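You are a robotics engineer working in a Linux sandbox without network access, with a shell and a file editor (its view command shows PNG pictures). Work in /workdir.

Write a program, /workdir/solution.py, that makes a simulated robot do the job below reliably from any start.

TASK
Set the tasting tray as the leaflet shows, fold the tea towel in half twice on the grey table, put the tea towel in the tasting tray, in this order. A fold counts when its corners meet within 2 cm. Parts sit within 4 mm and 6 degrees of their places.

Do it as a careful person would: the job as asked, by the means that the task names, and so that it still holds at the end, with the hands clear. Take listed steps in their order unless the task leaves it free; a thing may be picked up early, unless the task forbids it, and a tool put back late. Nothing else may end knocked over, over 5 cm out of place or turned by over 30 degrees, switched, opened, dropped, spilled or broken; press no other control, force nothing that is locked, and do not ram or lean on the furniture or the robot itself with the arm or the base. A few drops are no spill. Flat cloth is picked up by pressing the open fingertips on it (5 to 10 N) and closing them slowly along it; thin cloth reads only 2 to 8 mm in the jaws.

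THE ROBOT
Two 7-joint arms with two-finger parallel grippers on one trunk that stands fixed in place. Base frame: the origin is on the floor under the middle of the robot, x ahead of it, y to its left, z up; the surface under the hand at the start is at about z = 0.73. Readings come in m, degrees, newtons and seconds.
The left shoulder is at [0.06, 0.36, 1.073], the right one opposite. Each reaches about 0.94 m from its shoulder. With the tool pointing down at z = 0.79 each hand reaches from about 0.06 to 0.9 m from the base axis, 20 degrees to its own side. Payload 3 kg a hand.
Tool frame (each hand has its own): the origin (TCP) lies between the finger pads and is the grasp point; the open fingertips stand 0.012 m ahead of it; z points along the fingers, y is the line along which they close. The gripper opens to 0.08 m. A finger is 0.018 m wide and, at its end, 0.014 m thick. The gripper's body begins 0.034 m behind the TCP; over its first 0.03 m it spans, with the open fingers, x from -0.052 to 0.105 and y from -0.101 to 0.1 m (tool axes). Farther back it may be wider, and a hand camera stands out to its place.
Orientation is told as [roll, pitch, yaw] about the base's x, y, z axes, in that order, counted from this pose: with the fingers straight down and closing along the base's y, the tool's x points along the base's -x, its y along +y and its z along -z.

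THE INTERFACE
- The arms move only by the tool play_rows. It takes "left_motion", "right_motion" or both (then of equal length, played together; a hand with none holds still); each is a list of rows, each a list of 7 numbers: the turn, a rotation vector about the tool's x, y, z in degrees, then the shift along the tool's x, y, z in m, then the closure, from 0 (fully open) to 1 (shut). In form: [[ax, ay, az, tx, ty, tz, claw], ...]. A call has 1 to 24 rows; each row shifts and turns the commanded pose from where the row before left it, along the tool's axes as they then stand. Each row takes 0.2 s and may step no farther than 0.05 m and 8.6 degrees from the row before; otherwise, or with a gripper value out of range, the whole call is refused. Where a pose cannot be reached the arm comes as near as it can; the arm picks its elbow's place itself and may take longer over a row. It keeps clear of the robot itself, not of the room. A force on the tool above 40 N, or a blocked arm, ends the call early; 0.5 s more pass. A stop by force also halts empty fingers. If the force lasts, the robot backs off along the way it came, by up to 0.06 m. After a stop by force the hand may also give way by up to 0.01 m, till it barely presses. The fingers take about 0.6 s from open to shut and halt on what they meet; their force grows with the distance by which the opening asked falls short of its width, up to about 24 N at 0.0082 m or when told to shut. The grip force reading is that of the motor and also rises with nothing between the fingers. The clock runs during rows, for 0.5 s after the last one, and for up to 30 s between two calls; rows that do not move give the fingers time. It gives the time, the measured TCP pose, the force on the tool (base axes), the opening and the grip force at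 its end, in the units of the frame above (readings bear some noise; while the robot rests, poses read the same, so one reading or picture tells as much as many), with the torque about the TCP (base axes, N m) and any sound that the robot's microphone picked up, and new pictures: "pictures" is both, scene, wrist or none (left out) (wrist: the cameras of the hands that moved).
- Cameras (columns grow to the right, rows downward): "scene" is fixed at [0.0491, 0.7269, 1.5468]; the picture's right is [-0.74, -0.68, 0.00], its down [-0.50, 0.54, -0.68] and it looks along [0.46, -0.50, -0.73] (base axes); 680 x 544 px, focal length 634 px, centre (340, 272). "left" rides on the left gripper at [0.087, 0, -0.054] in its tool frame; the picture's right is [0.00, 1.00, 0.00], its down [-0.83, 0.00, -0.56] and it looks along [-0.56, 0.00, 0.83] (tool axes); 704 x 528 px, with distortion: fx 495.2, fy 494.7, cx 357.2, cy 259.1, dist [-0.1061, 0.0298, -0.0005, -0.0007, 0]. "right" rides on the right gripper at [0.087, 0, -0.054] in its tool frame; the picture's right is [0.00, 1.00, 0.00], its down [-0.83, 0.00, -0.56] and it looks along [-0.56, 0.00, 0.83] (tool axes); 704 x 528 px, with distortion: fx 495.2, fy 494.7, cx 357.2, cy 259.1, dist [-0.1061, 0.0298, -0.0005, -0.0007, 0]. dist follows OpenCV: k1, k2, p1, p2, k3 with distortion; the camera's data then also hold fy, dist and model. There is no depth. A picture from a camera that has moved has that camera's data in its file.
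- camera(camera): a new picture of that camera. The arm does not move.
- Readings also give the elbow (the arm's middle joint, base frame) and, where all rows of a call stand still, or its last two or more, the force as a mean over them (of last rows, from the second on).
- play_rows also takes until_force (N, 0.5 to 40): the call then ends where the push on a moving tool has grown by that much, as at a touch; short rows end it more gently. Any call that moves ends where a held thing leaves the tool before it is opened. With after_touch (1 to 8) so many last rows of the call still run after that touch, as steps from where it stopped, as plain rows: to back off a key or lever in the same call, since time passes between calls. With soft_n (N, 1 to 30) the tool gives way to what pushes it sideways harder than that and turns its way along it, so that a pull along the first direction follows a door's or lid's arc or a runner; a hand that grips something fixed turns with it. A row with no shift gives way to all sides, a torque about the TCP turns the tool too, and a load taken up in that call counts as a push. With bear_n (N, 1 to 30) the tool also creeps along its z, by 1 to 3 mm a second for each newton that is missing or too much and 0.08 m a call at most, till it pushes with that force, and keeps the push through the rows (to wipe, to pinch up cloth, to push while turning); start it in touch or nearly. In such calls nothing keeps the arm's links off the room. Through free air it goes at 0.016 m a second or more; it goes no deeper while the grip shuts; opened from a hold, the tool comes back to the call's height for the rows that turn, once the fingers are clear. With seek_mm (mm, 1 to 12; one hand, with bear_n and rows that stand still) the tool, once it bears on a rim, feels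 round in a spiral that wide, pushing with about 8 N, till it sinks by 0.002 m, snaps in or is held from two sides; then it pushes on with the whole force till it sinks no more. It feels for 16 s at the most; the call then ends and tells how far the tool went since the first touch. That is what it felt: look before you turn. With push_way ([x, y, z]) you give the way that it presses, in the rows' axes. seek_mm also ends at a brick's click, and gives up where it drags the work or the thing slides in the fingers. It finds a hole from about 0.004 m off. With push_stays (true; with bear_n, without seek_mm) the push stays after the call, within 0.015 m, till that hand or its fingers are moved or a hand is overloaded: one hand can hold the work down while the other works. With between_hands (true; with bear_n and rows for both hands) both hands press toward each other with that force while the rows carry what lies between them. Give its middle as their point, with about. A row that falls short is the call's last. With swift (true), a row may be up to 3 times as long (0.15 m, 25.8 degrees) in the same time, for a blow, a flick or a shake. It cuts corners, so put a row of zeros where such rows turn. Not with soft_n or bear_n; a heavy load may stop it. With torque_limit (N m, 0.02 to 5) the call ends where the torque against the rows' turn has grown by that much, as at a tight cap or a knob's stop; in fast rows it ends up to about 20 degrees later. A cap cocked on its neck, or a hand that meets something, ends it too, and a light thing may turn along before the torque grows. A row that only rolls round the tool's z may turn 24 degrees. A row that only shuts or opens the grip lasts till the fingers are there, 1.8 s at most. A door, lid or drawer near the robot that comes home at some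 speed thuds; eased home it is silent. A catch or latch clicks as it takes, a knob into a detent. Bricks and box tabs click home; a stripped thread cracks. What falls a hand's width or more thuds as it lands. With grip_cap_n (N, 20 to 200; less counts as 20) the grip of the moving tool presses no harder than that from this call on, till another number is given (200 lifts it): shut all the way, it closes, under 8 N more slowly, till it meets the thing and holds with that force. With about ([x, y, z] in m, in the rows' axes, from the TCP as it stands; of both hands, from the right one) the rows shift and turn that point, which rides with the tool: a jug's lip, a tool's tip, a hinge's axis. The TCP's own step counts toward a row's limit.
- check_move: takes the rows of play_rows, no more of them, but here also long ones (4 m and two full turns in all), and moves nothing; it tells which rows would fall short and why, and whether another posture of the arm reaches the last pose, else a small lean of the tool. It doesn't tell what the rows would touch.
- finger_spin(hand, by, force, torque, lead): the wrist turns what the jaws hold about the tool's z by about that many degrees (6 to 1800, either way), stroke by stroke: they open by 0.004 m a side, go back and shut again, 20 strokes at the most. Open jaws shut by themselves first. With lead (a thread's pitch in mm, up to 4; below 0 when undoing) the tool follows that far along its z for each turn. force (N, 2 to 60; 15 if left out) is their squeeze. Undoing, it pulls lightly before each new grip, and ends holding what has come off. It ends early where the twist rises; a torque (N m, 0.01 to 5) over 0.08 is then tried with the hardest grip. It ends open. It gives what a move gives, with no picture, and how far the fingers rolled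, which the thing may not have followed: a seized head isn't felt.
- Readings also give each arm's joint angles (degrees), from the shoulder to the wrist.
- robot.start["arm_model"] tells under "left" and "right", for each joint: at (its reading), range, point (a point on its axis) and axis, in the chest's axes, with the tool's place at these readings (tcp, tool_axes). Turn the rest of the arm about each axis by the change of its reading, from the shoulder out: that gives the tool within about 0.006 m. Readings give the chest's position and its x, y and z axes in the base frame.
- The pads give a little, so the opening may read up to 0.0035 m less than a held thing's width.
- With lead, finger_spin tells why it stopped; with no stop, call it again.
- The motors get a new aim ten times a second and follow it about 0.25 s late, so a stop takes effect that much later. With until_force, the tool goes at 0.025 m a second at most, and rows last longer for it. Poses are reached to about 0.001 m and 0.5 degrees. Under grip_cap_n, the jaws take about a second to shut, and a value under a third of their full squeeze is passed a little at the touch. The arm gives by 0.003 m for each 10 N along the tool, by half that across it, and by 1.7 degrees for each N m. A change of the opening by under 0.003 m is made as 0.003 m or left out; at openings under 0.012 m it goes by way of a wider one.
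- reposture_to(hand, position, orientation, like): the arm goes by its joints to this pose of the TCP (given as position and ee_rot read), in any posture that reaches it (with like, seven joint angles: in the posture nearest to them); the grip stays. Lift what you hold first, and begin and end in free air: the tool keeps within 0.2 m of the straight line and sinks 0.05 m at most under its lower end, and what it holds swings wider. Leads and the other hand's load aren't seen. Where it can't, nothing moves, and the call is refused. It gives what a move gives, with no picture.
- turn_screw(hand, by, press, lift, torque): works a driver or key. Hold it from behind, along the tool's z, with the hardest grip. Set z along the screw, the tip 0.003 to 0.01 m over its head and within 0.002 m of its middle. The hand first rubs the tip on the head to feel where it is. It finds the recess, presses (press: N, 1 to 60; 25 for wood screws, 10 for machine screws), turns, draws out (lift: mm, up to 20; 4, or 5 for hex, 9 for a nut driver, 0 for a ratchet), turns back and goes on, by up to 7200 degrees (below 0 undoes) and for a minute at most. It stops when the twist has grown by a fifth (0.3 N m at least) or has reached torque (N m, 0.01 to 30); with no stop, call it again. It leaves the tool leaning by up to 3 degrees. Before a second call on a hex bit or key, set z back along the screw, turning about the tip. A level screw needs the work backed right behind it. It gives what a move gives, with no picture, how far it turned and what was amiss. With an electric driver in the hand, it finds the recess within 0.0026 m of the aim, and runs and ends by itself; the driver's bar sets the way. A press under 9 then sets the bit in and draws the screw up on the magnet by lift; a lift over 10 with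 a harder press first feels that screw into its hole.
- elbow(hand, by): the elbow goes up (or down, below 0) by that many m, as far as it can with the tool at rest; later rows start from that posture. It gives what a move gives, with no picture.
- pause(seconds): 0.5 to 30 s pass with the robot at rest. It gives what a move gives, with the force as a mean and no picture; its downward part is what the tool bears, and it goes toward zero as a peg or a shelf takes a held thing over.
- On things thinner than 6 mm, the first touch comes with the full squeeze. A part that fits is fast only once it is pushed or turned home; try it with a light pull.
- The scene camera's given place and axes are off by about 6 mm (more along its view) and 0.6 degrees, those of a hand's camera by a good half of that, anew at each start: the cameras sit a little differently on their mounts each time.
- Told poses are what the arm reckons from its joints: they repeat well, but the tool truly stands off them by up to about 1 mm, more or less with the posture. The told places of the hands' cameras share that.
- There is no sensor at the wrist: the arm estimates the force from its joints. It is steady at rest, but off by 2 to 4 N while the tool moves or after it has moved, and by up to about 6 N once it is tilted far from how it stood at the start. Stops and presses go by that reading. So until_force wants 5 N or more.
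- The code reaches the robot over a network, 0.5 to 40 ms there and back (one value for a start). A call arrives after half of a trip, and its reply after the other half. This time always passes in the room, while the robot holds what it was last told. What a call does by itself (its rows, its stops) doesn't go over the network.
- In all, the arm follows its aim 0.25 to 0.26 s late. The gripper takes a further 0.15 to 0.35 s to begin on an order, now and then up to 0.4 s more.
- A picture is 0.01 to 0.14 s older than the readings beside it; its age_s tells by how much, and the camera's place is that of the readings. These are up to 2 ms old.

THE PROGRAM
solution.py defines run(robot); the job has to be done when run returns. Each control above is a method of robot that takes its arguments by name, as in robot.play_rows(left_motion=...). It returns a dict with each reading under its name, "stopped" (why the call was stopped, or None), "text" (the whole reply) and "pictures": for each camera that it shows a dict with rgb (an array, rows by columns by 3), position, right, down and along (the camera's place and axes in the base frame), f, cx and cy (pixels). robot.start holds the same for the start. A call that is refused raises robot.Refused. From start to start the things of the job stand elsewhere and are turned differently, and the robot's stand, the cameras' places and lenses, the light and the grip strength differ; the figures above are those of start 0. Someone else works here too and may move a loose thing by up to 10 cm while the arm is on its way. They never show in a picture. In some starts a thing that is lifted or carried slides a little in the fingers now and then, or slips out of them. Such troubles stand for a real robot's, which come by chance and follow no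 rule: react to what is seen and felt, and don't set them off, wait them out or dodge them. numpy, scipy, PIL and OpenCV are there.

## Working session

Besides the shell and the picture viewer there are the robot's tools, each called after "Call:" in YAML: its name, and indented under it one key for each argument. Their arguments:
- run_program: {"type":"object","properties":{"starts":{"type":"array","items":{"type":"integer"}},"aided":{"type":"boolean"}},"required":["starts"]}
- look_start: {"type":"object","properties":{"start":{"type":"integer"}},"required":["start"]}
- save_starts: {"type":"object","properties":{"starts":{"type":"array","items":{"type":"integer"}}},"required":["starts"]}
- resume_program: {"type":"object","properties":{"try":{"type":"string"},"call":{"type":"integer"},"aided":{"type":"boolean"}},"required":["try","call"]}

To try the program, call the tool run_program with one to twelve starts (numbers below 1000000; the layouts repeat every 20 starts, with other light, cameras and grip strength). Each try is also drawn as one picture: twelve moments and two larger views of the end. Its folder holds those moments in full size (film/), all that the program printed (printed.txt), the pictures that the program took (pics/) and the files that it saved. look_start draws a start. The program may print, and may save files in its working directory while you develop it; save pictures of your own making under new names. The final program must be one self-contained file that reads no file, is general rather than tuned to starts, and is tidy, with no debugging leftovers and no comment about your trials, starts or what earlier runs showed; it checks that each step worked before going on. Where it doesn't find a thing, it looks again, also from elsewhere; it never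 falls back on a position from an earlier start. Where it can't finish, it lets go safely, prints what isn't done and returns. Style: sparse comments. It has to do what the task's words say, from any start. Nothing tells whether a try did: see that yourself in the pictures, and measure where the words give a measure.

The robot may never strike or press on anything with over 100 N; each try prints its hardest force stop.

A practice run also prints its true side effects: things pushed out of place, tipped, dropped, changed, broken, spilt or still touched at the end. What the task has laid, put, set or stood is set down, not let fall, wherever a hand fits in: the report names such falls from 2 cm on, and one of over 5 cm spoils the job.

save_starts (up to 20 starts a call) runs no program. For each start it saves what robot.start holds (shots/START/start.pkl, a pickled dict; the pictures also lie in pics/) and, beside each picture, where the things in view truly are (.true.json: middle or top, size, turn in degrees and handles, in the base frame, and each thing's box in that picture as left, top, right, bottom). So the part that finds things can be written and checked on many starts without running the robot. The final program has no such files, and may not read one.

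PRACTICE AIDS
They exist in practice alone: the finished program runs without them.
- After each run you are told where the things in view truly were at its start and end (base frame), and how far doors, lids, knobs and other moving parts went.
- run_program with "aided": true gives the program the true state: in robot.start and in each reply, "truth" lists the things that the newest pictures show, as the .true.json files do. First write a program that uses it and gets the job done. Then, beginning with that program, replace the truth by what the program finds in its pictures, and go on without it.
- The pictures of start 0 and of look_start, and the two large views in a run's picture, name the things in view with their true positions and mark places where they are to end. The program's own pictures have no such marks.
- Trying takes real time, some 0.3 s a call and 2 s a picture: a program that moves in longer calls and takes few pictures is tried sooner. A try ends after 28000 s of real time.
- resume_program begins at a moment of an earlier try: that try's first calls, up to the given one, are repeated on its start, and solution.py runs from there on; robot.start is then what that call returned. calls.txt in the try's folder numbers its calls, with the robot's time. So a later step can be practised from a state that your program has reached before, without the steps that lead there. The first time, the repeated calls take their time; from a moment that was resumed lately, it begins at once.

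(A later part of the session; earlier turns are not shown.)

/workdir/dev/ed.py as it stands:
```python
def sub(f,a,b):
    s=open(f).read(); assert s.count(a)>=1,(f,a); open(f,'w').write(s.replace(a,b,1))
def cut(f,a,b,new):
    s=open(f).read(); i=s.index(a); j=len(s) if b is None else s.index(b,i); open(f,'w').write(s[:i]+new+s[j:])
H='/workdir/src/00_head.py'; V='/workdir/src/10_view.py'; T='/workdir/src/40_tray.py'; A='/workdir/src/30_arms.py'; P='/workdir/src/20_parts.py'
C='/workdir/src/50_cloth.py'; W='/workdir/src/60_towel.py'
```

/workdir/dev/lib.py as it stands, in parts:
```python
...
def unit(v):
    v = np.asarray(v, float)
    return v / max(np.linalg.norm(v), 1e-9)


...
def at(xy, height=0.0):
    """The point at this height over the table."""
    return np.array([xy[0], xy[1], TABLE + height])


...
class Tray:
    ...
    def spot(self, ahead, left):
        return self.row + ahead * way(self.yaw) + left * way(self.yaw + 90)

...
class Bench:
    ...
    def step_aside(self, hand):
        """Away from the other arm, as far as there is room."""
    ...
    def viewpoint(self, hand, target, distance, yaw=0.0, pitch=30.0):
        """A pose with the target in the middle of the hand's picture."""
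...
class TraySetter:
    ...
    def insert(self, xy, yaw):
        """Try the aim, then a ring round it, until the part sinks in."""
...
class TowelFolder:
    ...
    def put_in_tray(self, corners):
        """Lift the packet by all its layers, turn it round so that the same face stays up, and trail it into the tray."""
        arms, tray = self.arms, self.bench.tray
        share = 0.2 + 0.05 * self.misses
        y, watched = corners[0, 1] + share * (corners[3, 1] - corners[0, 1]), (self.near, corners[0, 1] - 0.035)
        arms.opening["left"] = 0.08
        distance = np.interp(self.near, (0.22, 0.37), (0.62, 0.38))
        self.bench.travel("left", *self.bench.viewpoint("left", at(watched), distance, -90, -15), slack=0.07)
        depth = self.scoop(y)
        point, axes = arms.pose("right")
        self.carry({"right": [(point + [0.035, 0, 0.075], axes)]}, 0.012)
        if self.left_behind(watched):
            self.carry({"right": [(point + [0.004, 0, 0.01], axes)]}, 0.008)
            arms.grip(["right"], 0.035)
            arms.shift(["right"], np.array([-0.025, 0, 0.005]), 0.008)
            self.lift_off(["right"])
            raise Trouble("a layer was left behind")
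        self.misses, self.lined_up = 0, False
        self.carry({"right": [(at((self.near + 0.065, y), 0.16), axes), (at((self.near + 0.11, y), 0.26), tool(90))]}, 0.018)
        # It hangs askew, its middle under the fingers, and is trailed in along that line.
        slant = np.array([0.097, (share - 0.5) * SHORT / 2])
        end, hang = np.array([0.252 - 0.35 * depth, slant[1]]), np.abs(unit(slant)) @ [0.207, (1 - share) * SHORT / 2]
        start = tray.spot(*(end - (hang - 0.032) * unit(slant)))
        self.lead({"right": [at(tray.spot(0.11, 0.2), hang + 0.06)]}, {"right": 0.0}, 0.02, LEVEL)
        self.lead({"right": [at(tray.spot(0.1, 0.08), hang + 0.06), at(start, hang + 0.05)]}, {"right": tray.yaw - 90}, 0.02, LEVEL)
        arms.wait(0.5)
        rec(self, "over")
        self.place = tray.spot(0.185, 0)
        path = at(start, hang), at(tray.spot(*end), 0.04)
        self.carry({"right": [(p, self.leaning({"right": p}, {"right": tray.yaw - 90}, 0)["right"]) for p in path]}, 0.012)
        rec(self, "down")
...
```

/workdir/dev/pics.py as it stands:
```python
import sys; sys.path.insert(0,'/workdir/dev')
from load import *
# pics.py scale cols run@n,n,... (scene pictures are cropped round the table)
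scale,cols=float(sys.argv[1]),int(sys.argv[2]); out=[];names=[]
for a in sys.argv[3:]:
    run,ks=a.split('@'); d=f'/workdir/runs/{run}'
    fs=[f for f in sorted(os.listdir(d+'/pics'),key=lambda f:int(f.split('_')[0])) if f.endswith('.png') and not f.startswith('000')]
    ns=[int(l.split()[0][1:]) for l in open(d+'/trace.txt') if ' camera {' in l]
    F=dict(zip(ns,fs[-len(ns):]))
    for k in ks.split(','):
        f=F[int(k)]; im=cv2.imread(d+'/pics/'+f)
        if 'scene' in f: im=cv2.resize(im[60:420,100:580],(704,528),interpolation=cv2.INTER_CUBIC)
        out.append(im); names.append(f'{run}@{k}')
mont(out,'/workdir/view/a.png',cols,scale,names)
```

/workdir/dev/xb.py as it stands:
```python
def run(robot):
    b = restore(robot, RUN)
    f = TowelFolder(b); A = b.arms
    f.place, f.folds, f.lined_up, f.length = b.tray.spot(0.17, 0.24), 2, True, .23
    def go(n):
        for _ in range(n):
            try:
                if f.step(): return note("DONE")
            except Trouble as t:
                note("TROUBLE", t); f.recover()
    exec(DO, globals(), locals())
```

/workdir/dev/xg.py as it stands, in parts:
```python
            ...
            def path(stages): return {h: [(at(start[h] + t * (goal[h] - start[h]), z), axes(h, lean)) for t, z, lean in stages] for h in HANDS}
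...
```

View /workdir/view/a.png

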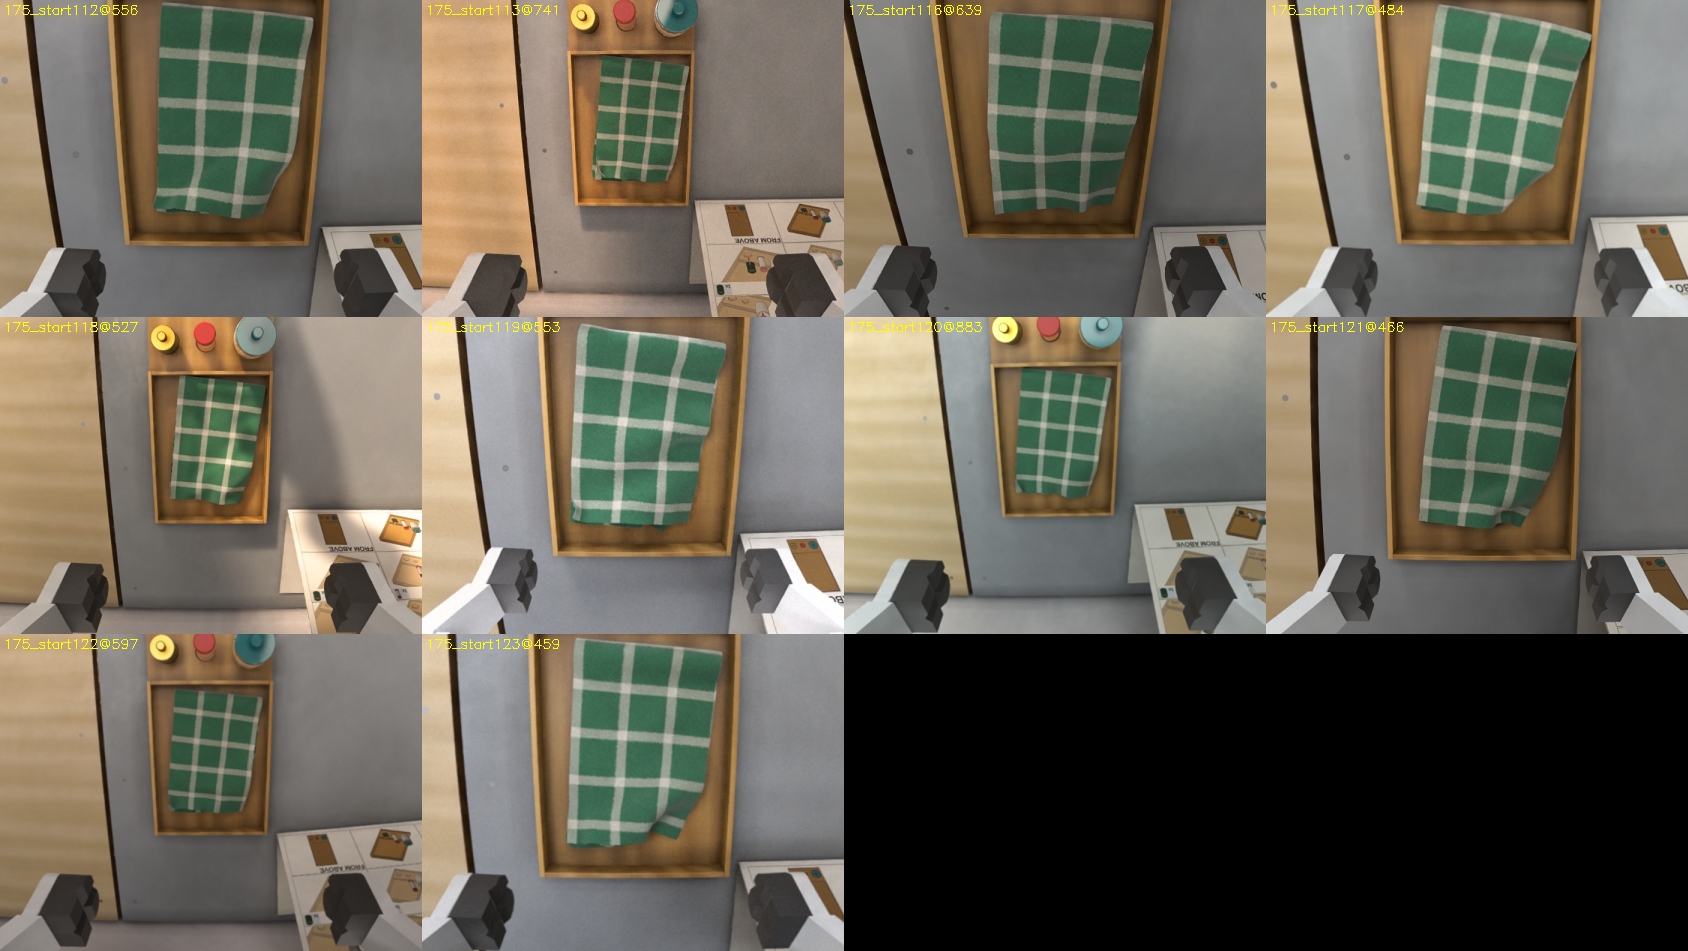

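```bash
cd /workdir && cat > /tmp/i.py <<'EOF'
import json,glob,sys,numpy as np
for d in sorted(glob.glob('/workdir/runs/%s_*'%sys.argv[1])):
    D=[json.loads(l) for l in open(d+'/data.txt')]
    for i,e in enumerate(D):
        if e['tag']=='ironed':
            a=D[i-1]; b=next((x for x in D[i+1:] if x['tag']=='look'),None)
            if not b: continue
            k=e['k']; T=np.array(a['T']); j=np.linalg.norm(T[:,:2]-a['corners'][k],axis=1).argmin()
            f=lambda x:(round((x['T'][j][2]-.73)*1e3), round(np.linalg.norm(np.array(x['T'][j][:2])-a['corners'][k])*1e3))
            print(d[-3:],k,'before',f(a),'pressed',f(e),'after',f(b))
EOF
python3 /tmp/i.py 175; for s in 114 115; do echo == $s; grep -E "LOOK|TROUBLE|iron|gaps" runs/175_start$s/log.txt | cut -c1-190; done
```

```text
112 2 before (1, 4) pressed (0, 4) after (1, 4)
112 1 before (2, 4) pressed (0, 4) after (3, 4)
112 2 before (1, 2) pressed (0, 2) after (1, 2)
113 1 before (14, 17) pressed (0, 7) after (13, 14)
113 2 before (1, 2) pressed (0, 2) after (1, 2)
113 3 before (2, 3) pressed (0, 4) after (2, 4)
114 1 before (10, 19) pressed (0, 5) after (9, 8)
114 2 before (4, 3) pressed (0, 2) after (5, 3)
115 1 before (2, 10) pressed (0, 8) after (3, 7)
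116 2 before (2, 0) pressed (0, 1) after (2, 1)
116 0 before (-10, 2) pressed (-6, 7) after (-10, 3)
116 1 before (1, 5) pressed (0, 12) after (6, 9)
116 1 before (3, 2) pressed (0, 3) after (4, 1)
116 2 before (2, 4) pressed (0, 3) after (2, 3)
117 2 before (1, 5) pressed (0, 6) after (3, 6)
117 3 before (11, 8) pressed (0, 1) after (8, 3)
118 0 before (1, 7) pressed (1, 2) after (1, 3)
119 0 before (13, 6) pressed (0, 2) after (11, 3)
119 1 before (14, 14) pressed (0, 2) after (11, 6)
119 2 before (3, 2) pressed (0, 3) after (3, 2)
119 3 before (12, 11) pressed (0, 5) after (10, 5)
120 2 before (1, 14) pressed (0, 7) after (1, 9)
120 1 before (1, 3) pressed (0, 3) after (1, 3)
120 2 before (6, 7) pressed (0, 5) after (6, 5)
120 1 before (15, 18) pressed (0, 3) after (14, 13)
120 2 before (1, 3) pressed (0, 1) after (1, 1)
121 1 before (6, 2) pressed (0, 4) after (7, 3)
121 2 before (1, 1) pressed (0, 2) after (1, 1)
122 0 before (1, 4) pressed (0, 2) after (1, 2)
122 2 before (5, 4) pressed (0, 4) after (5, 4)
122 1 before (10, 6) pressed (0, 3) after (10, 6)
== 114
 274  226 #189 LOOK variants {}
 278  232 #192 LOOK 0 s0t0 area 0.0272 True [ 74. 272.  57. 279.] [296. 270.] rag 54 T[[467,139,2],[549,105,1],[717,232,1],[628,174,33]] o0.20 S267/267
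 278  232 #192    gaps [1.2 1.5 6.1 0. ]
 463  336 #248 LOOK 0 s0t0 area 0.0518 True [ 50. 372. 274. 482.] [379. 503.] rag 38 T[[400,-180,1],[572,-4,1],[412,279,47],[434,90,1]] o0.39 S461/459
 463  336 #248    gaps [ 7.3  9.3 18.3  0.5]
 670  464 #315 TROUBLE the towel is not in the fingers
 689  482 #328 LOOK 0 s0t0 area 0.0562 True [142. 437. 128. 332.] [401. 407.] rag 69 T[[608,-84,1],[639,-84,1],[558,299,6],[755,257,2]] o0.43 S392/391
 689  482 #328    gaps [0. 0. 8. 0.]
 917  625 #406 LOOK 0 s0t0 area 0.0632 True [220. 435.  61. 468.] [495. 435.] rag 37 T[[416,280,1],[587,168,17],[437,-226,12],[512,-123,1]] o0.47 S507/506
 917  625 #406    gaps [5.2 6.  1.3 1.5]
 989  675 #437 LOOK 0 s1t0 area 0.1207 True [270. 439. 283. 452.] [516. 532.] rag 14 T[[647,241,3],[391,226,1],[408,-221,1],[687,-187,1]] o0.89 S520/520
 989  675 #437    gaps [1.7 6.1 4.9 2.3]
1043  718 #462 LOOK 0 s1t1 area 0.1326 True [299. 441. 295. 450.] [542. 529.] rag 9 T[[373,257,1],[656,244,16],[663,-191,12],[374,-189,1]] o0.98 S534/534
1043  718 #462    gaps [2.  3.8 0.9 0.6]
1109  771 #492 LOOK 0 s2t1 area 0.1324 True [285. 445. 293. 449.] [543. 522.] rag 8 T[[375,250,1],[656,237,14],[680,-190,4],[388,-195,1]] o0.98 S535/535
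1109  771 #492    gaps [2.2 0.8 2.7 0.2]
1129  798 #506 LOOK 0 s2t1 area 0.1321 True [296. 444. 294. 447.] [539. 530.] rag 8 T[[380,251,1],[665,238,10],[680,-190,4],[388,-193,1]] o0.99 S533/533
1129  798 #506    gaps [1.4 7.  3.5 0.6]
1130  798 #506   iron 1 left 0.4 -44 0
1143  813 #518 LOOK 0 s2t1 area 0.1323 True [297. 445. 293. 448.] [540. 530.] rag 8 T[[380,251,1],[671,247,9],[680,-190,4],[388,-193,1]] o0.99 S533/533
1143  813 #518    gaps [1.4 0.4 3.5 0.5]
1143  813 #518   iron 2 right 0.4 46 0
1161  835 #531 LOOK 0 s2t1 area 0.1325 True [296. 445. 294. 448.] [540. 530.] rag 8 T[[380,251,1],[671,247,9],[680,-190,5],[388,-193,1]] o0.99 S533/533
1161  835 #531    gaps [1.5 1.  2.1 0.6]
1179  858 #545 LOOK 0 s2t1 area 0.1325 True [297. 445. 295. 447.] [540. 531.] rag 9 T[[380,251,1],[671,247,9],[680,-190,5],[389,-193,1]] o0.99 S533/533
1179  858 #545    gaps [1.4 0.8 2.3 1.1]
1197  882 #559 LOOK 0 s2t1 area 0.1334 True [296. 450. 294. 449.] [539. 537.] rag 5 T[[386,251,1],[677,249,9],[680,-193,3],[389,-195,1]] o0.98 S533/533
1197  882 #559    gaps [1.8 0.3 1.4 1.9]
1246  925 #582 LOOK 1 s2t1 area 0.0677 True [148. 455. 150. 451.] [477. 477.] rag 4 T[[428,278,4],[424,276,1],[424,-169,1],[426,-165,3]] o0.50 S447/447
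1262  941 #592 LOOK 1 s2t1 area 0.0675 True [148. 455. 146. 451.] [477. 475.] rag 6 T[[429,408,-1],[426,403,-8],[425,-40,1],[428,-36,3]] o0.51 S448/448
1290  965 #604 LOOK 2 s2t1 area 0.0348 True [157. 226. 150. 226.] [275. 271.] rag 6 T[[430,-35,8],[423,-29,14],[424,-40,1],[427,-36,3]] o0.26 S17/11
1318  989 #616 LOOK 2 s2t1 area 0.0345 True [227. 158. 221. 156.] [274. 272.] rag 8 T[[350,-12,5],[356,-8,14],[347,-9,-8],[349,-11,-2]] o0.26 S24/9
1399 1040 #643 LOOK 2 s2t1 area 0.0328 True [224. 128. 219. 160.] [281. 245.] rag 10 T[[729,-529,17],[722,-532,22],[732,-530,7],[731,-529,9]] o0.23 S18/10
1399 1040 #643    gaps [4.2 0.8 7.6 2. ]
1453 1073 #659 LOOK 2 s2t1 area 0.0244 True [154. 158. 148. 156.] [233. 202.] rag 15 T[[584,-148,1],[624,-149,7],[558,-157,6],[557,-145,3]] o0.17 S67/67
1453 1073 #659    gaps [1.8 3.  6.  4. ]
1651 1174 #710 TROUBLE the towel is not in the fingers
1659 1186 #719 LOOK 0 s0t0 area 0.0256 True [113. 231. 101. 219.] [193. 294.] rag 36 T[[648,144,9],[643,137,16],[672,81,4],[691,84,3]] o0.19 S74/74
1659 1186 #719    gaps [ 0.  25.   2.8 10.5]
1691 1204 #728 TROUBLE the towel is not in the fingers
1697 1212 #736 LOOK 0 s0t0 area 0.0268 True [119. 243. 100. 218.] [196. 303.] rag 34 T[[652,143,8],[648,140,16],[676,86,4],[694,86,3]] o0.20 S72/71
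1697 1212 #736    gaps [ 0.  27.2  2.5 10.7]
== 115
 276  237 #223 LOOK variants {}
 280  242 #226 LOOK 0 s0t0 area 0.0245 True [309. 129. 223.  59.] [229. 323.] rag 62 T[[528,102,1],[632,69,1],[788,165,37],[716,74,28]] o0.19 S270/268
 280  242 #226    gaps [ 1.7 20.6  2.4 13.4]
 465  356 #282 LOOK 0 s0t0 area 0.0725 True [214. 255. 270. 526.] [444. 428.] rag 47 T[[471,-189,14],[684,-40,1],[470,338,1],[624,207,4]] o0.57 S527/527
 465  356 #282    gaps [16.4  0.   3.1  1.6]
 541  413 #312 LOOK 0 s1t0 area 0.1257 True [294. 449. 263. 444.] [530. 521.] rag 20 T[[714,-164,1],[457,-158,1],[444,288,1],[739,275,1]] o0.96 S527/527
 541  413 #312    gaps [0.6 6.8 4.  3.1]
 601  463 #337 LOOK 0 s1t1 area 0.1180 True [285. 439. 266. 447.] [518. 526.] rag 20 T[[482,-182,13],[718,-145,2],[720,278,9],[455,264,3]] o0.90 S518/518
 601  463 #337    gaps [1.5 2.8 7.9 1.7]
 671  518 #362 LOOK 0 s1t2 area 0.1289 True [299. 443. 276. 442.] [528. 528.] rag 8 T[[747,-159,7],[466,-179,1],[426,265,1],[717,280,13]] o0.98 S532/532
 671  518 #362    gaps [1.  2.8 4.2 1.7]
 740  572 #392 LOOK 0 s2t2 area 0.1274 True [273. 446. 278. 443.] [526. 520.] rag 13 T[[725,-151,1],[460,-145,1],[485,302,1],[758,274,1]] o0.97 S514/514
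 740  572 #392    gaps [1.5 4.4 5.3 1.5]
 760  598 #406 LOOK 0 s2t2 area 0.1273 True [290. 448. 277. 441.] [524. 530.] rag 10 T[[725,-151,1],[461,-144,1],[489,301,1],[771,278,2]] o0.98 S524/524
 760  598 #406    gaps [ 3.4 10.1  4.8  2.3]
 779  622 #420 LOOK 0 s2t2 area 0.1275 True [289. 445. 279. 441.] [521. 531.] rag 10 T[[727,-153,1],[465,-146,1],[490,298,1],[771,278,2]] o0.98 S523/523
 779  622 #420    gaps [ 3.1 10.   3.8  3.5]
 799  645 #434 LOOK 0 s2t2 area 0.1274 True [289. 448. 278. 440.] [521. 532.] rag 11 T[[732,-155,1],[471,-150,1],[491,294,1],[771,279,2]] o0.97 S523/523
 799  645 #434    gaps [ 3.3 10.6  3.2  3.7]
 799  645 #434   iron 1 left 0.61 -3 0
 813  661 #446 LOOK 0 s2t2 area 0.1268 True [290. 445. 276. 438.] [519. 530.] rag 9 T[[732,-155,1],[471,-150,1],[491,294,1],[775,280,3]] o0.98 S527/527
 813  661 #446    gaps [3.1 7.2 2.4 3.2]
 873  710 #471 LOOK 0 s2t3 area 0.1165 True [268. 442. 257. 446.] [517. 515.] rag 9 T[[489,-194,11],[715,-158,9],[676,277,5],[430,245,7]] o0.89 S507/507
 873  710 #471    gaps [2.7 0.4 4.6 1. ]
 935  758 #496 LOOK 0 s2t4 area 0.1133 True [248. 441. 265. 446.] [518. 507.] rag 11 T[[738,-150,23],[476,-156,2],[482,292,1],[692,278,9]] o0.86 S511/511
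 935  758 #496    gaps [2.2 2.7 2.5 2.9]
1007  812 #526 LOOK 0 s3t4 area 0.1097 True [247. 428. 253. 446.] [502. 505.] rag 15 T[[708,-161,27],[464,-149,4],[494,298,1],[705,272,7]] o0.84 S507/506
1007  812 #526    gaps [2.  1.1 0.1 2.5]
1161  917 #580 LOOK 0 s0t0 area 0.0701 True [248. 228. 265. 462.] [407. 421.] rag 61 T[[674,-30,2],[432,-139,18],[672,193,7],[442,298,1]] o0.54 S437/437
1161  917 #580    gaps [0. 0. 0. 0.]
1230  969 #610 LOOK 0 s1t0 area 0.0989 True [253. 421. 267. 373.] [451. 495.] rag 24 T[[691,-141,1],[462,-126,17],[502,170,3],[698,267,6]] o0.74 S459/458
1230  969 #610    gaps [ 4.1  9.   5.1 12.9]
1292 1019 #635 LOOK 0 s1t1 area 0.1139 True [287. 366. 282. 406.] [489. 469.] rag 10 T[[478,-131,14],[757,-123,1],[735,181,14],[485,237,14]] o0.86 S451/451
1292 1019 #635    gaps [1.9 0.3 3.3 0.3]
1348 1064 #660 LOOK 0 s1t2 area 0.1101 True [300. 399. 286. 378.] [471. 501.] rag 17 T[[743,-138,2],[460,-140,16],[472,170,1],[744,218,6]] o0.84 S457/457
1348 1064 #660    gaps [4.4 6.7 3.  4.5]
1406 1114 #685 LOOK 0 s1t3 area 0.1062 True [284. 367. 264. 409.] [483. 465.] rag 14 T[[478,-142,7],[738,-123,19],[728,197,30],[470,229,10]] o0.80 S443/442
1406 1114 #685    gaps [3.3 1.2 0.3 1.4]
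1467 1161 #710 LOOK 0 s1t4 area 0.1125 True [293. 401. 274. 378.] [464. 498.] rag 9 T[[756,-140,4],[481,-156,16],[494,174,1],[749,223,1]] o0.87 S464/464
1467 1161 #710    gaps [4.2 2.  0.5 3.9]
1533 1215 #740 LOOK 0 s2t4 area 0.1109 True [259. 413. 256. 444.] [504. 496.] rag 35 T[[711,-134,1],[472,-138,16],[486,301,2],[742,244,4]] o0.85 S490/490
1533 1215 #740    gaps [5.  8.  9.7 3.6]
```

```bash
cd /workdir && python3 dev/pics.py .6 4 175_start114@643 175_start115@312,337,362,392,446,471,496,526,610,635,660; cat dev/mkstates.py; grep -E "LOOK 2" runs/175_start123/log.txt | cut -c1-100; grep -n "def gap" -A5 src/20_parts.py
```

```text
import pickle,glob,sys,re
out={}
for f in sorted(glob.glob('/workdir/runs/*_start*/state.pkl')):
    row,yaw,near,leaf,mount,n=pickle.load(open(f,'rb'))
    if near is None or leaf is None: continue
    run=f.split('/')[3]
    out[run]=(row.tolist(),float(yaw),tuple(map(float,near)),tuple(map(float,leaf)),{h:m.tolist() for h,m in mount.items()})

open('/workdir/dev/states.py','w').write('STATES = '+repr(out)+'''
def restore(robot, run):
    robot = Traced(robot)
    if not all(h in (robot.start.get("pictures") or {}) for h in HANDS):
        robot.start = dict(robot.start, pictures={h: robot.camera(camera=h)["pictures"][h] for h in HANDS})
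    bench = Bench(robot)
    _pickle.dump(bench.arms.lens, open("lens.pkl", "wb"))
    row, yaw, bench.near_edge, bench.leaflet, mount = STATES[run]
    bench.tray, bench.seated = Tray(np.array(row), yaw), list(LEAFLET_ORDER)
    for h in HANDS:
        bench.arms.mount[h][:] = mount[h]

    return bench
def towel(bench, shot=True):
    if shot: bench.arms.robot.camera(camera="scene")
    t = bench.arms.robot.truth["tea towel"]
    c = np.array(t["own_corners"])
    note("  TOWEL", c.round(3).tolist(), t["lies_open"], {k: v for k, v in t.items() if k not in ("name", "own_corners", "lies_open", "corners", "box", "centre")})
    return c
''')
 800  611 #410 LOOK 2 s2t1 area 0.0335 True [153. 223. 152. 223.] [272. 269.] rag 5 T[[418,111,1],[4
 825  636 #422 LOOK 2 s2t1 area 0.0332 True [220. 153. 223. 148.] [267. 268.] rag 6 T[[350,139,-7],[
 840  654 #432 LOOK 2 s2t1 area 0.0328 True [220. 153. 220. 147.] [267. 265.] rag 6 T[[345,134,-12],
 933  702 #459 LOOK 2 s2t1 area 0.0320 True [200. 133. 232. 154.] [276. 240.] rag 14 T[[741,-385,7],
75:    def gap(self, points):
76-        """Level distance from its outline, below 0 inside."""
77-        q = np.abs(self.local(points) - [0.137, 0]) - [0.185, 0.105]
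78-        return np.linalg.norm(np.maximum(q, 0), axis=-1) + np.minimum(q.max(-1), 0)
79-
80-
```

View /workdir/view/a.png

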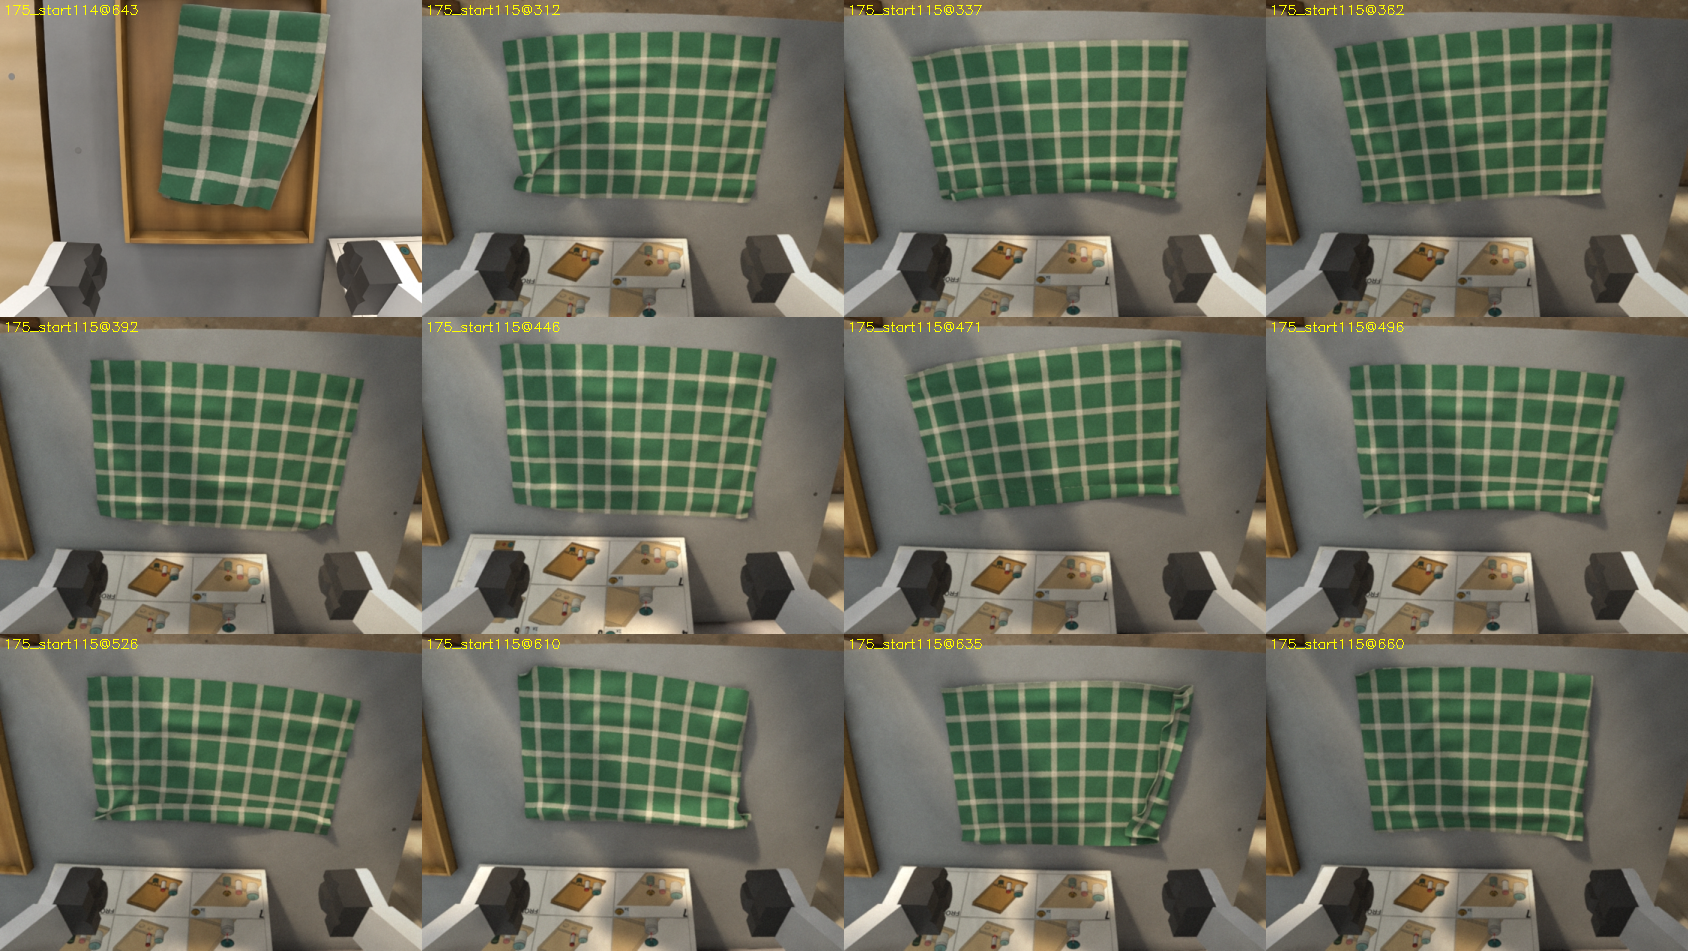

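```bash
cd /workdir && python3 dev/mkstates.py && cat > /tmp/p.py <<'EOF'
import sys; sys.path.insert(0,'/workdir/dev')
from ed import *
sub(W,"share = 0.2 + 0.05","share = SHARE + 0.05")
sub(W,"start = tray.spot(*(end - (hang - 0.032) * unit(slant)))","start = tray.spot(*(end - (hang - 0.032) * unit(slant) - [0, 0.018]))")
EOF
python3 /tmp/p.py; ./xb 'f.length=.223; f.place=np.array([f.near+.09,f.right+.27])
def L():
    c=f.look(); K=c.corners(); note("L",(b.tray.local(K)*1e3).round().tolist(),c.area,b.tray.gap(c.outline).max(),spy(f,False)); return K
f.put_in_tray(L())
f.iron(L(),2,.012)
f.iron(L(),2,.02)
L()' 175_start123 .2
```

```text
(no output)
```

Call:
resume_program:
  try: "175_start123"
  call: 432
  aided: true

```text
start 123: the program crashed; ended at 656 s after 2 calls; force stops 1, the hardest at 40 N; side effects: none; picture: runs/176_start123/film.png
truly, at the start (base frame, m): tasting cup middle [0.478, -0.13, 0.763], turned -100.0 degrees; infuser basket middle [0.586, -0.091, 0.757], turned 41.0 degrees; cup lid middle [0.709, 0.056, 0.743], turned 77.0 degrees; sand timer middle [0.71, -0.126, 0.772], turned -134.0 degrees; leaf caddy middle [0.485, -0.044, 0.753], turned -141.0 degrees; caddy lid middle [0.51, 0.059, 0.742], turned -75.0 degrees; tea towel middle [0.586, 0.28, 0.752], its own corners [[0.465, 0.27, 0.732], [0.576, 0.24, 0.731], [0.716, 0.367, 0.732], [0.685, 0.277, 0.766]], 19% lying open; grey table top [0.68, 0.015, 0.73], turned -90.0 degrees; tasting tray top [0.643, -0.315, 0.736], turned -90.0 degrees; tasting tray middle [0.595, -0.315, 0.744], turned -90.0 degrees; tasting tray leaflet middle [0.868, 0.017, 0.863], turned -90.0 degrees
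truly, at the end (base frame, m): tasting cup middle [0.458, -0.249, 0.769], turned -121.0 degrees; infuser basket middle [0.458, -0.249, 0.787], turned 41.0 degrees; cup lid middle [0.459, -0.249, 0.821], turned 78.0 degrees; sand timer middle [0.458, -0.322, 0.778], turned -54.0 degrees; leaf caddy middle [0.457, -0.387, 0.759], turned 169.0 degrees; caddy lid middle [0.456, -0.387, 0.787], turned -8.0 degrees; tea towel middle [0.45, 0.066, 0.734], its own corners [[0.345, 0.13, 0.707], [0.347, 0.131, 0.727], [0.34, 0.111, 0.727], [0.349, 0.146, 0.732]], 27% lying open; grey table top [0.68, 0.015, 0.73], turned -90.0 degrees; tasting tray top [0.643, -0.315, 0.736], turned -90.0 degrees; tasting tray leaflet middle [0.868, 0.017, 0.863], turned -90.0 degrees; tasting tray middle [0.595, -0.315, 0.744], turned -90.0 degrees
Traceback (most recent call last):
  File "solution.py", line 2417, in run
    exec(DO, globals(), locals())
    ~~~~^^^^^^^^^^^^^^^^^^^^^^^^^
  File "<string>", line 4, in <module>
  File "<string>", line 3, in L
NameError: name 'f' is not defined
```

```bash
cd /workdir && d=$(ls -d runs/176*); cat $d/log.txt | cut -c1-240; cat > /tmp/j.py <<'EOF'
import json,sys,glob,numpy as np
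for l in open(glob.glob('/workdir/runs/%s_*'%sys.argv[1])[0]+'/data.txt'):
    d=json.loads(l)
    print('   ',d['tag'],d['n'],((np.array(d['T'])-[0,0,.73])*1e3).round().astype(int).tolist(), d['right'])
EOF
python3 /tmp/j.py 176
```

```text
(no output)
```

```bash
cd /workdir && sed -i 's/exec(DO, globals(), locals())/exec(DO, {**globals(), **locals()})/' dev/xb.py; ./xb 'f.length=.223; f.place=np.array([f.near+.09,f.right+.27])
def L():
    c=f.look(); K=c.corners(); note("L",(b.tray.local(K)*1e3).round().tolist(),c.area,b.tray.gap(c.outline).max(),spy(f,False)); return K
f.put_in_tray(L())
f.iron(L(),2,.012)
f.iron(L(),2,.02)
L()' 175_start123 .2
```

```text
(no output)
```

Call:
resume_program:
  try: "175_start123"
  call: 432
  aided: true

```text
start 123: the program crashed; ended at 678 s after 18 calls; force stops 0; side effects: tea towel is still touched; picture: runs/177_start123/film.png
truly, at the start (base frame, m): tasting cup middle [0.478, -0.13, 0.763], turned -100.0 degrees; infuser basket middle [0.586, -0.091, 0.757], turned 41.0 degrees; cup lid middle [0.709, 0.056, 0.743], turned 77.0 degrees; sand timer middle [0.71, -0.126, 0.772], turned -134.0 degrees; leaf caddy middle [0.485, -0.044, 0.753], turned -141.0 degrees; caddy lid middle [0.51, 0.059, 0.742], turned -75.0 degrees; tea towel middle [0.586, 0.28, 0.752], its own corners [[0.465, 0.27, 0.732], [0.576, 0.24, 0.731], [0.716, 0.367, 0.732], [0.685, 0.277, 0.766]], 19% lying open; grey table top [0.68, 0.015, 0.73], turned -90.0 degrees; tasting tray top [0.643, -0.315, 0.736], turned -90.0 degrees; tasting tray middle [0.595, -0.315, 0.744], turned -90.0 degrees; tasting tray leaflet middle [0.868, 0.017, 0.863], turned -90.0 degrees
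truly, at the end (base frame, m): tasting cup middle [0.458, -0.249, 0.769], turned -121.0 degrees; cup lid middle [0.459, -0.249, 0.821], turned 78.0 degrees; sand timer middle [0.458, -0.322, 0.778], turned -54.0 degrees; leaf caddy middle [0.457, -0.387, 0.759], turned 169.0 degrees; tea towel middle [0.455, 0.078, 0.769], its own corners [[0.415, 0.132, 0.837], [0.412, 0.13, 0.855], [0.408, 0.112, 0.866], [0.411, 0.146, 0.863]], 20% lying open; grey table top [0.68, 0.015, 0.73], turned -90.0 degrees
Traceback (most recent call last):
  File "solution.py", line 2417, in run
    exec(DO, {**globals(), **locals()})
    ~~~~^^^^^^^^^^^^^^^^^^^^^^^^^^^^^^^
  File "<string>", line 4, in <module>
  File "solution.py", line 2167, in put_in_tray
    self.carry({"right": [(at((self.near + 0.065, y), 0.16), axes), (at((self.near + 0.11, y), 0.26), tool(90))]}, 0.018)
    ~~~~~~~~~~^^^^^^^^^^^^^^^^^^^^^^^^^^^^^^^^^^^^^^^^^^^^^^^^^^^^^^^^^^^^^^^^^^^^^^^^^^^^^^^^^^^^^^^^^^^^^^^^^^^^^^^^^^^
  File "solution.py", line 1702, in carry
    raise Trouble("a hand fell short with the towel")
<run_path>.Trouble: a hand fell short with the towel
```

```bash
cd /workdir && d=$(ls -d runs/177*); cat $d/log.txt | cut -c1-240; python3 /tmp/j.py 177; python3 dev/pics.py .6 4 177_start123@$(grep " L " $d/log.txt | awk '{print substr($3,2)}' | paste -sd,)
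```

```text
   3  657 #4 L [[-109.0, 458.0], [98.0, 468.0], [101.0, 306.0], [-113.0, 301.0]] 0.034096999999999995 0.3631548671631661 T[[345,130,-23],[347,131,-3],[340,111,-3],[349,146,2]] o0.27 S36/36
  11  668 #9    scoop 42 40 [-1.3 -1.3 -1.5] [ 0.1  0.1 -0.1] None
  14  670 #10    scoop 30 27 [-1.6 -1.  -2.2] [ 0.6 -0.5  0.4] None
  17  672 #11    scoop 22 23 [-0.2 -0.1 -1. ] [-0.3  0.4 -0.2] None
  19  673 #12    scoop 18 18 [-1.2 -0.3 -0.9] [-1.  -0.5 -0.3] None
  30  677 #17   behind 0.0 0.0046 T[[407,131,83],[404,129,100],[400,111,112],[404,145,108]] o0.21 S36/34
    behind 17 [[407, 131, 83], [404, 129, 100], [400, 111, 112], [404, 145, 108]] [0.4049, 0.1138, 0.8224, -15.1, 0.0, 89.7, 0.0046]
```

View /workdir/view/a.png

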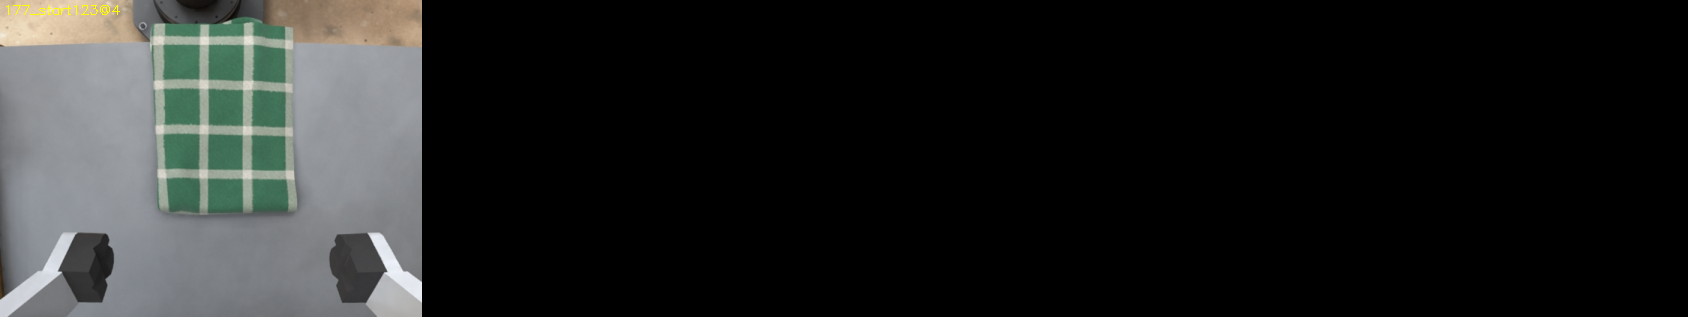

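```bash
cd /workdir && cut -c1-330 runs/177*/trace.txt; sed -n '433,452p' runs/175_start123/trace.txt | cut -c1-200; grep -n "#60[0-7] " runs/175_start113/trace.txt | cut -c1-400
```

```text
#1 0.0 camera {'camera': 'left'} 
#2 0.0 camera {'camera': 'right'} 
#3 657.1 play_rows L[1 [ 0.1 -2.9 -1.6] c0.00] p[0.5141 0.0606 0.9787] r[ 0.1 30.1 -0.1] f[-1.   0.1  0.6] w0.0800 g0 {}  stops so far: 1, the hardest at 40 N
#4 657.1 camera {'camera': 'left'} 
#5 660.5 play_rows L[12 [196.9  14.9  29.7] c0.00] p[0.3614 0.2191 1.0126] r[ -0.1   4.9 -90.4] f[1.1 0.1 0.5] w0.0800 g0 {}  stops so far: 1, the hardest at 40 N
#6 663.8 play_rows R[13 [-235.9  490.1  220.6] c0.12] p[0.3463 0.1139 0.7813] r[-40.2   0.3  89.9] f[ 0.4 -2.4 -0.1] w0.0701 g0 {}  stops so far: 1, the hardest at 40 N
#7 664.9 play_rows R[3 [-0.4 30.9 35.1] c0.12] p[0.3451 0.1146 0.7346] r[-40.3   0.1  90. ] f[-0.9 -1.2 -0.2] w0.0701 g0 {}  stops so far: 1, the hardest at 40 N
#8 666.2 play_rows R[4 [0.4 7.6 9.3] c0.12] p[0.3457 0.1142 0.7228] r[-39.9  -0.3  90. ] f[-0.9 -1.  -0.8] w0.0701 g0 {}  stops so far: 1, the hardest at 40 N
#9 668.1 play_rows R[7 [  0.  -13.9  -0.1] c0.48] p[0.3564 0.1142 0.7317] r[-40.   -0.3  90. ] f[-1.3 -1.3 -1.5] w0.0402 g0 {}  stops so far: 1, the hardest at 40 N
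#10 669.9 play_rows R[6 [ 0.  -9.4 -4.9] c0.63] p[0.3622 0.1136 0.7414] r[-23.9   0.   90.3] f[-1.6 -1.  -2.2] w0.0271 g0 {}  stops so far: 1, the hardest at 40 N
#11 671.7 play_rows R[4 [-0.5 -5.5 -2.4] c0.72] p[0.3663 0.1145 0.7453] r[-11.3   0.   90. ] f[-0.2 -0.1 -1. ] w0.0232 g0 {}  stops so far: 1, the hardest at 40 N
#12 672.8 play_rows R[3 [ 0.4 -4.1 -1.3] c0.78] p[0.369  0.1136 0.7471] r[-15.1   0.   89.7] f[-1.2 -0.3 -0.9] w0.0180 g0 {}  stops so far: 1, the hardest at 40 N
#13 674.5 play_rows R[1 [0. 0. 0.] c1.00] p[0.3696 0.1144 0.7485] r[-15.2   0.   89.7] f[-0.2 -1.2  1.7] w0.0046 g21 {}  stops so far: 1, the hardest at 40 N
#14 675.5 pause {'seconds': 0.5}  stops so far: 1, the hardest at 40 N
#15 677.4 play_rows R[7 [ -0.2 -53.4 -63.2] c1.00] p[0.4049 0.1138 0.8224] r[-15.1   0.   89.7] f[-1.2  0.4 -1.9] w0.0046 g21 {}  stops so far: 1, the hardest at 40 N
#16 677.4 camera {'camera': 'left'} 
#17 677.4 camera {'camera': 'scene'} 
#18 678.5 play_rows R[11 [  -0.6  -98.4 -151.3] c1.00] p[0.4125 0.1147 0.8473] r[-15.1   0.   89.7] f[-0.2 -1.5 -1.2] w0.0046 g21 {}  right hand out of reach, approached as far as the arm can: row 2 (row 2: the arm would meet the other arm; short by 0.009 m and 0.0 degrees) stops so far: 1, the hardest at 40 N
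#433 657.4 play_rows L[12 [203.7  24.8  32.2] c0.00] p[0.3622 0.2363 1.0027] r[ -0.1   0.1 -90. ] f[-0.8 -1.7  0.9] w0.0800 g0 {}  stops so far: 1, the hardest at 40 N
#434 660.6 play_rows R[13 [-233.9  488.5  218.9] c0.12] p[0.3469 0.109  0.7837] r[-40.1   0.1  89.8] f[ 0.  -1.6 -0.7] w0.0701 g0 {}  stops so far: 1, the hardest at 40 N
#435 661.7 play_rows R[3 [ 0.9 32.9 36.6] c0.12] p[0.3457 0.1086 0.7352] r[-40.1  -0.1  89.9] f[ 0.5 -0.6 -0.6] w0.0701 g0 {}  stops so far: 1, the hardest at 40 N
#436 663.0 play_rows R[4 [0.5 8.5 9.4] c0.12] p[0.345  0.1081 0.7219] r[-40.1  -0.1  90.3] f[ 0.6 -1.   0.5] w0.0701 g0 {}  stops so far: 1, the hardest at 40 N
#437 665.1 play_rows R[8 [  0.  -15.   -0.3] c0.48] p[0.357  0.1078 0.7321] r[-39.9  -0.1  90. ] f[-1.5 -0.6 -1.8] w0.0414 g0 {}  stops so far: 1, the hardest at 40 N
#438 666.8 play_rows R[6 [-0.3 -8.7 -4.9] c0.63] p[0.3619 0.1083 0.7406] r[-23.8  -0.2  90.2] f[ 0.9 -1.2 -0.6] w0.0276 g0 {}  stops so far: 1, the hardest at 40 N
#439 668.1 play_rows R[4 [ 0.2 -6.  -3.1] c0.72] p[0.3664 0.1081 0.746 ] r[-11.7   0.1  89.8] f[-1.  -1.2 -0.9] w0.0217 g0 {}  stops so far: 1, the hardest at 40 N
#440 669.6 play_rows R[2 [ 0.  -3.8 -0.6] c0.78] p[0.3695 0.1081 0.7469] r[-15.   0.  90.] f[ 0.5 -0.8 -0.7] w0.0177 g0 {}  stops so far: 1, the hardest at 40 N
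#441 671.1 play_rows R[1 [0. 0. 0.] c1.00] p[0.3703 0.1079 0.7471] r[-14.9   0.   90. ] f[-0.5 -0.9 -1.1] w0.0045 g33 {}  stops so far: 1, the hardest at 40 N
#442 672.1 pause {'seconds': 0.5}  stops so far: 1, the hardest at 40 N
#443 674.0 play_rows R[7 [ -0.  -53.1 -63.5] c1.00] p[0.4047 0.1073 0.8224] r[-14.9   0.   90. ] f[-1.1 -0.8 -2.7] w0.0045 g33 {}  stops so far: 1, the hardest at 40 N
#444 674.0 camera {'camera': 'left'} 
#445 674.0 camera {'camera': 'scene'} 
#446 676.8 play_rows R[11 [  -0.8  -98.1 -151.6] c1.00] p[0.472  0.1089 0.9903] r[-0.2  0.2 90.1] f[-0.1  0.  -1.9] w0.0045 g32 {}  stops so far: 1, the hardest at 40 N
#447 681.1 play_rows R[19 [  -1.7 -211.2  -36.3] c1.00] p[ 0.5698 -0.1152  1.0255] r[0.2 0.1 0. ] f[-0.2  0.8 -2.1] w0.0043 g33 {}  stops so far: 1, the hardest at 40 N
#448 684.7 play_rows R[15 [-102.8 -128.4    8.3] c1.00] p[ 0.5162 -0.2737  1.0174] r[ -0.2  -0.1 -90.2] f[ 0.8  0.1 -0.2] w0.0043 g34 {}  stops so far: 1, the hardest at 40 N
#449 685.7 pause {'seconds': 0.5}  stops so far: 1, the hardest at 40 N
#450 685.7 camera {'camera': 'scene'} 
#451 691.0 play_rows R[24 [-66.8 148.6 206.3] c1.00] p[ 0.6646 -0.3415  0.8111] r[  0.2   0.2 -90.4] f[-0.3 -0.2  0. ] w0.0043 g32 {}  stops so far: 1, the hardest at 40 N
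#452 692.6 play_rows R[5 [-17.6  38.9  41. ] c1.00] p[ 0.7043 -0.3595  0.7703] r[  0.2   0.2 -90.4] f[-1.   1.3 -0.2] w0.0043 g33 {}  stops so far: 1, the hardest at 40 N
600:#600 737.7 play_rows L[9 [-0.9 22.1  0.2] c0.88] p[0.6635 0.2233 0.7436] r[  0.1   0.  -89.6] f[-8.7 -0.4 13.1] w0.0092 g0 R[9 [ 0.7  0.8 -0.2] c0.88] p[0.4149 0.2322 0.7456] r[  0.1 -15.6  44.9] f[ 1.7 -2.7 11.7] w0.0095 g0 {'bear_n': 12} 
601:#601 737.7 camera {'camera': 'scene'} 
602:#602 739.1 play_rows L[4 [  0.    0.1 -70. ] c0.88] p[0.6649 0.2237 0.8082] r[  0.2   0.  -89.6] f[ 1.2 -0.4 -1.4] w0.0095 g0 R[4 [-11.8   0.1 -68.8] c0.88] p[0.4126 0.2318 0.8087] r[-0.1  0.5 45.3] f[-0.2 -0.7  0.1] w0.0097 g0 {} 
603:#603 740.3 play_rows R[4 [ 106.6 -105.5    1.1] c0.88] p[0.4126 0.1564 0.8083] r[-0.1  0.4 45.2] f[-0.7  0.7 -0.3] w0.0097 g0 {}  right hand out of reach, approached as far as the arm can: row 3 (row 3: the arm would meet the other arm; short by 0.037 m and 0.0 degrees)
604:#604 741.0 play_rows R[17 [ 222.2 -516.7 -290. ] c0.88] p[0.4124 0.1565 0.8083] r[-0.1  0.4 45.3] f[-0.9  0.6 -0.2] w0.0097 g0 {}  right hand out of reach, approached as far as the arm can: row 1 (row 1: the arm would meet the other arm; short by 0.038 m and 3.0 degrees)
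605:#605 741.8 play_rows R[4 [ 106.6 -105.5    0.9] c0.88] p[0.4125 0.1565 0.8084] r[-0.1  0.4 45.3] f[-0.7  0.6 -0.3] w0.0097 g0 {}  right hand out of reach, approached as far as the arm can: row 1 (row 1: the arm would meet the other arm; short by 0.038 m and 0.0 degrees)
606:#606 742.5 play_rows R[17 [ 222.7 -516.5 -289.9] c0.88] p[0.4125 0.1565 0.8084] r[-0.1  0.4 45.3] f[-0.8  0.7 -0.2] w0.0097 g0 {}  right hand out of reach, approached as far as the arm can: row 1 (row 1: the arm would meet the other arm; short by 0.038 m and 3.0 degrees)
607:#607 743.6 play_rows L[1 [0. 0. 0.] c0.44] p[0.665  0.2239 0.808 ] r[  0.2   0.  -89.6] f[ 1.1  0.2 -0.2] w0.0445 g0 {} 
```

```bash
cd /workdir && cat > /tmp/p.py <<'EOF'
import sys; sys.path.insert(0,'/workdir/dev')
from ed import *
sub(W,'self.bench.viewpoint("left", at(watched), distance','self.bench.viewpoint("left", at(watched) + [0, 0.03, 0], distance')
sub(W,'        self.misses, self.lined_up = 0, False\n','        self.misses, self.lined_up = 0, False\n        self.bench.step_aside("left")\n')
EOF
python3 /tmp/p.py; ./xb 'f.length=.223; f.place=np.array([f.near+.09,f.right+.27])
def L():
    c=f.look(); K=c.corners(); note("L",(b.tray.local(K)*1e3).round().tolist(),c.area,b.tray.gap(c.outline).max(),spy(f,False)); return K
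f.put_in_tray(L())
f.iron(L(),2,.012)
f.iron(L(),2,.02)
L()' 175_start123 .2
```

```text
(no output)
```

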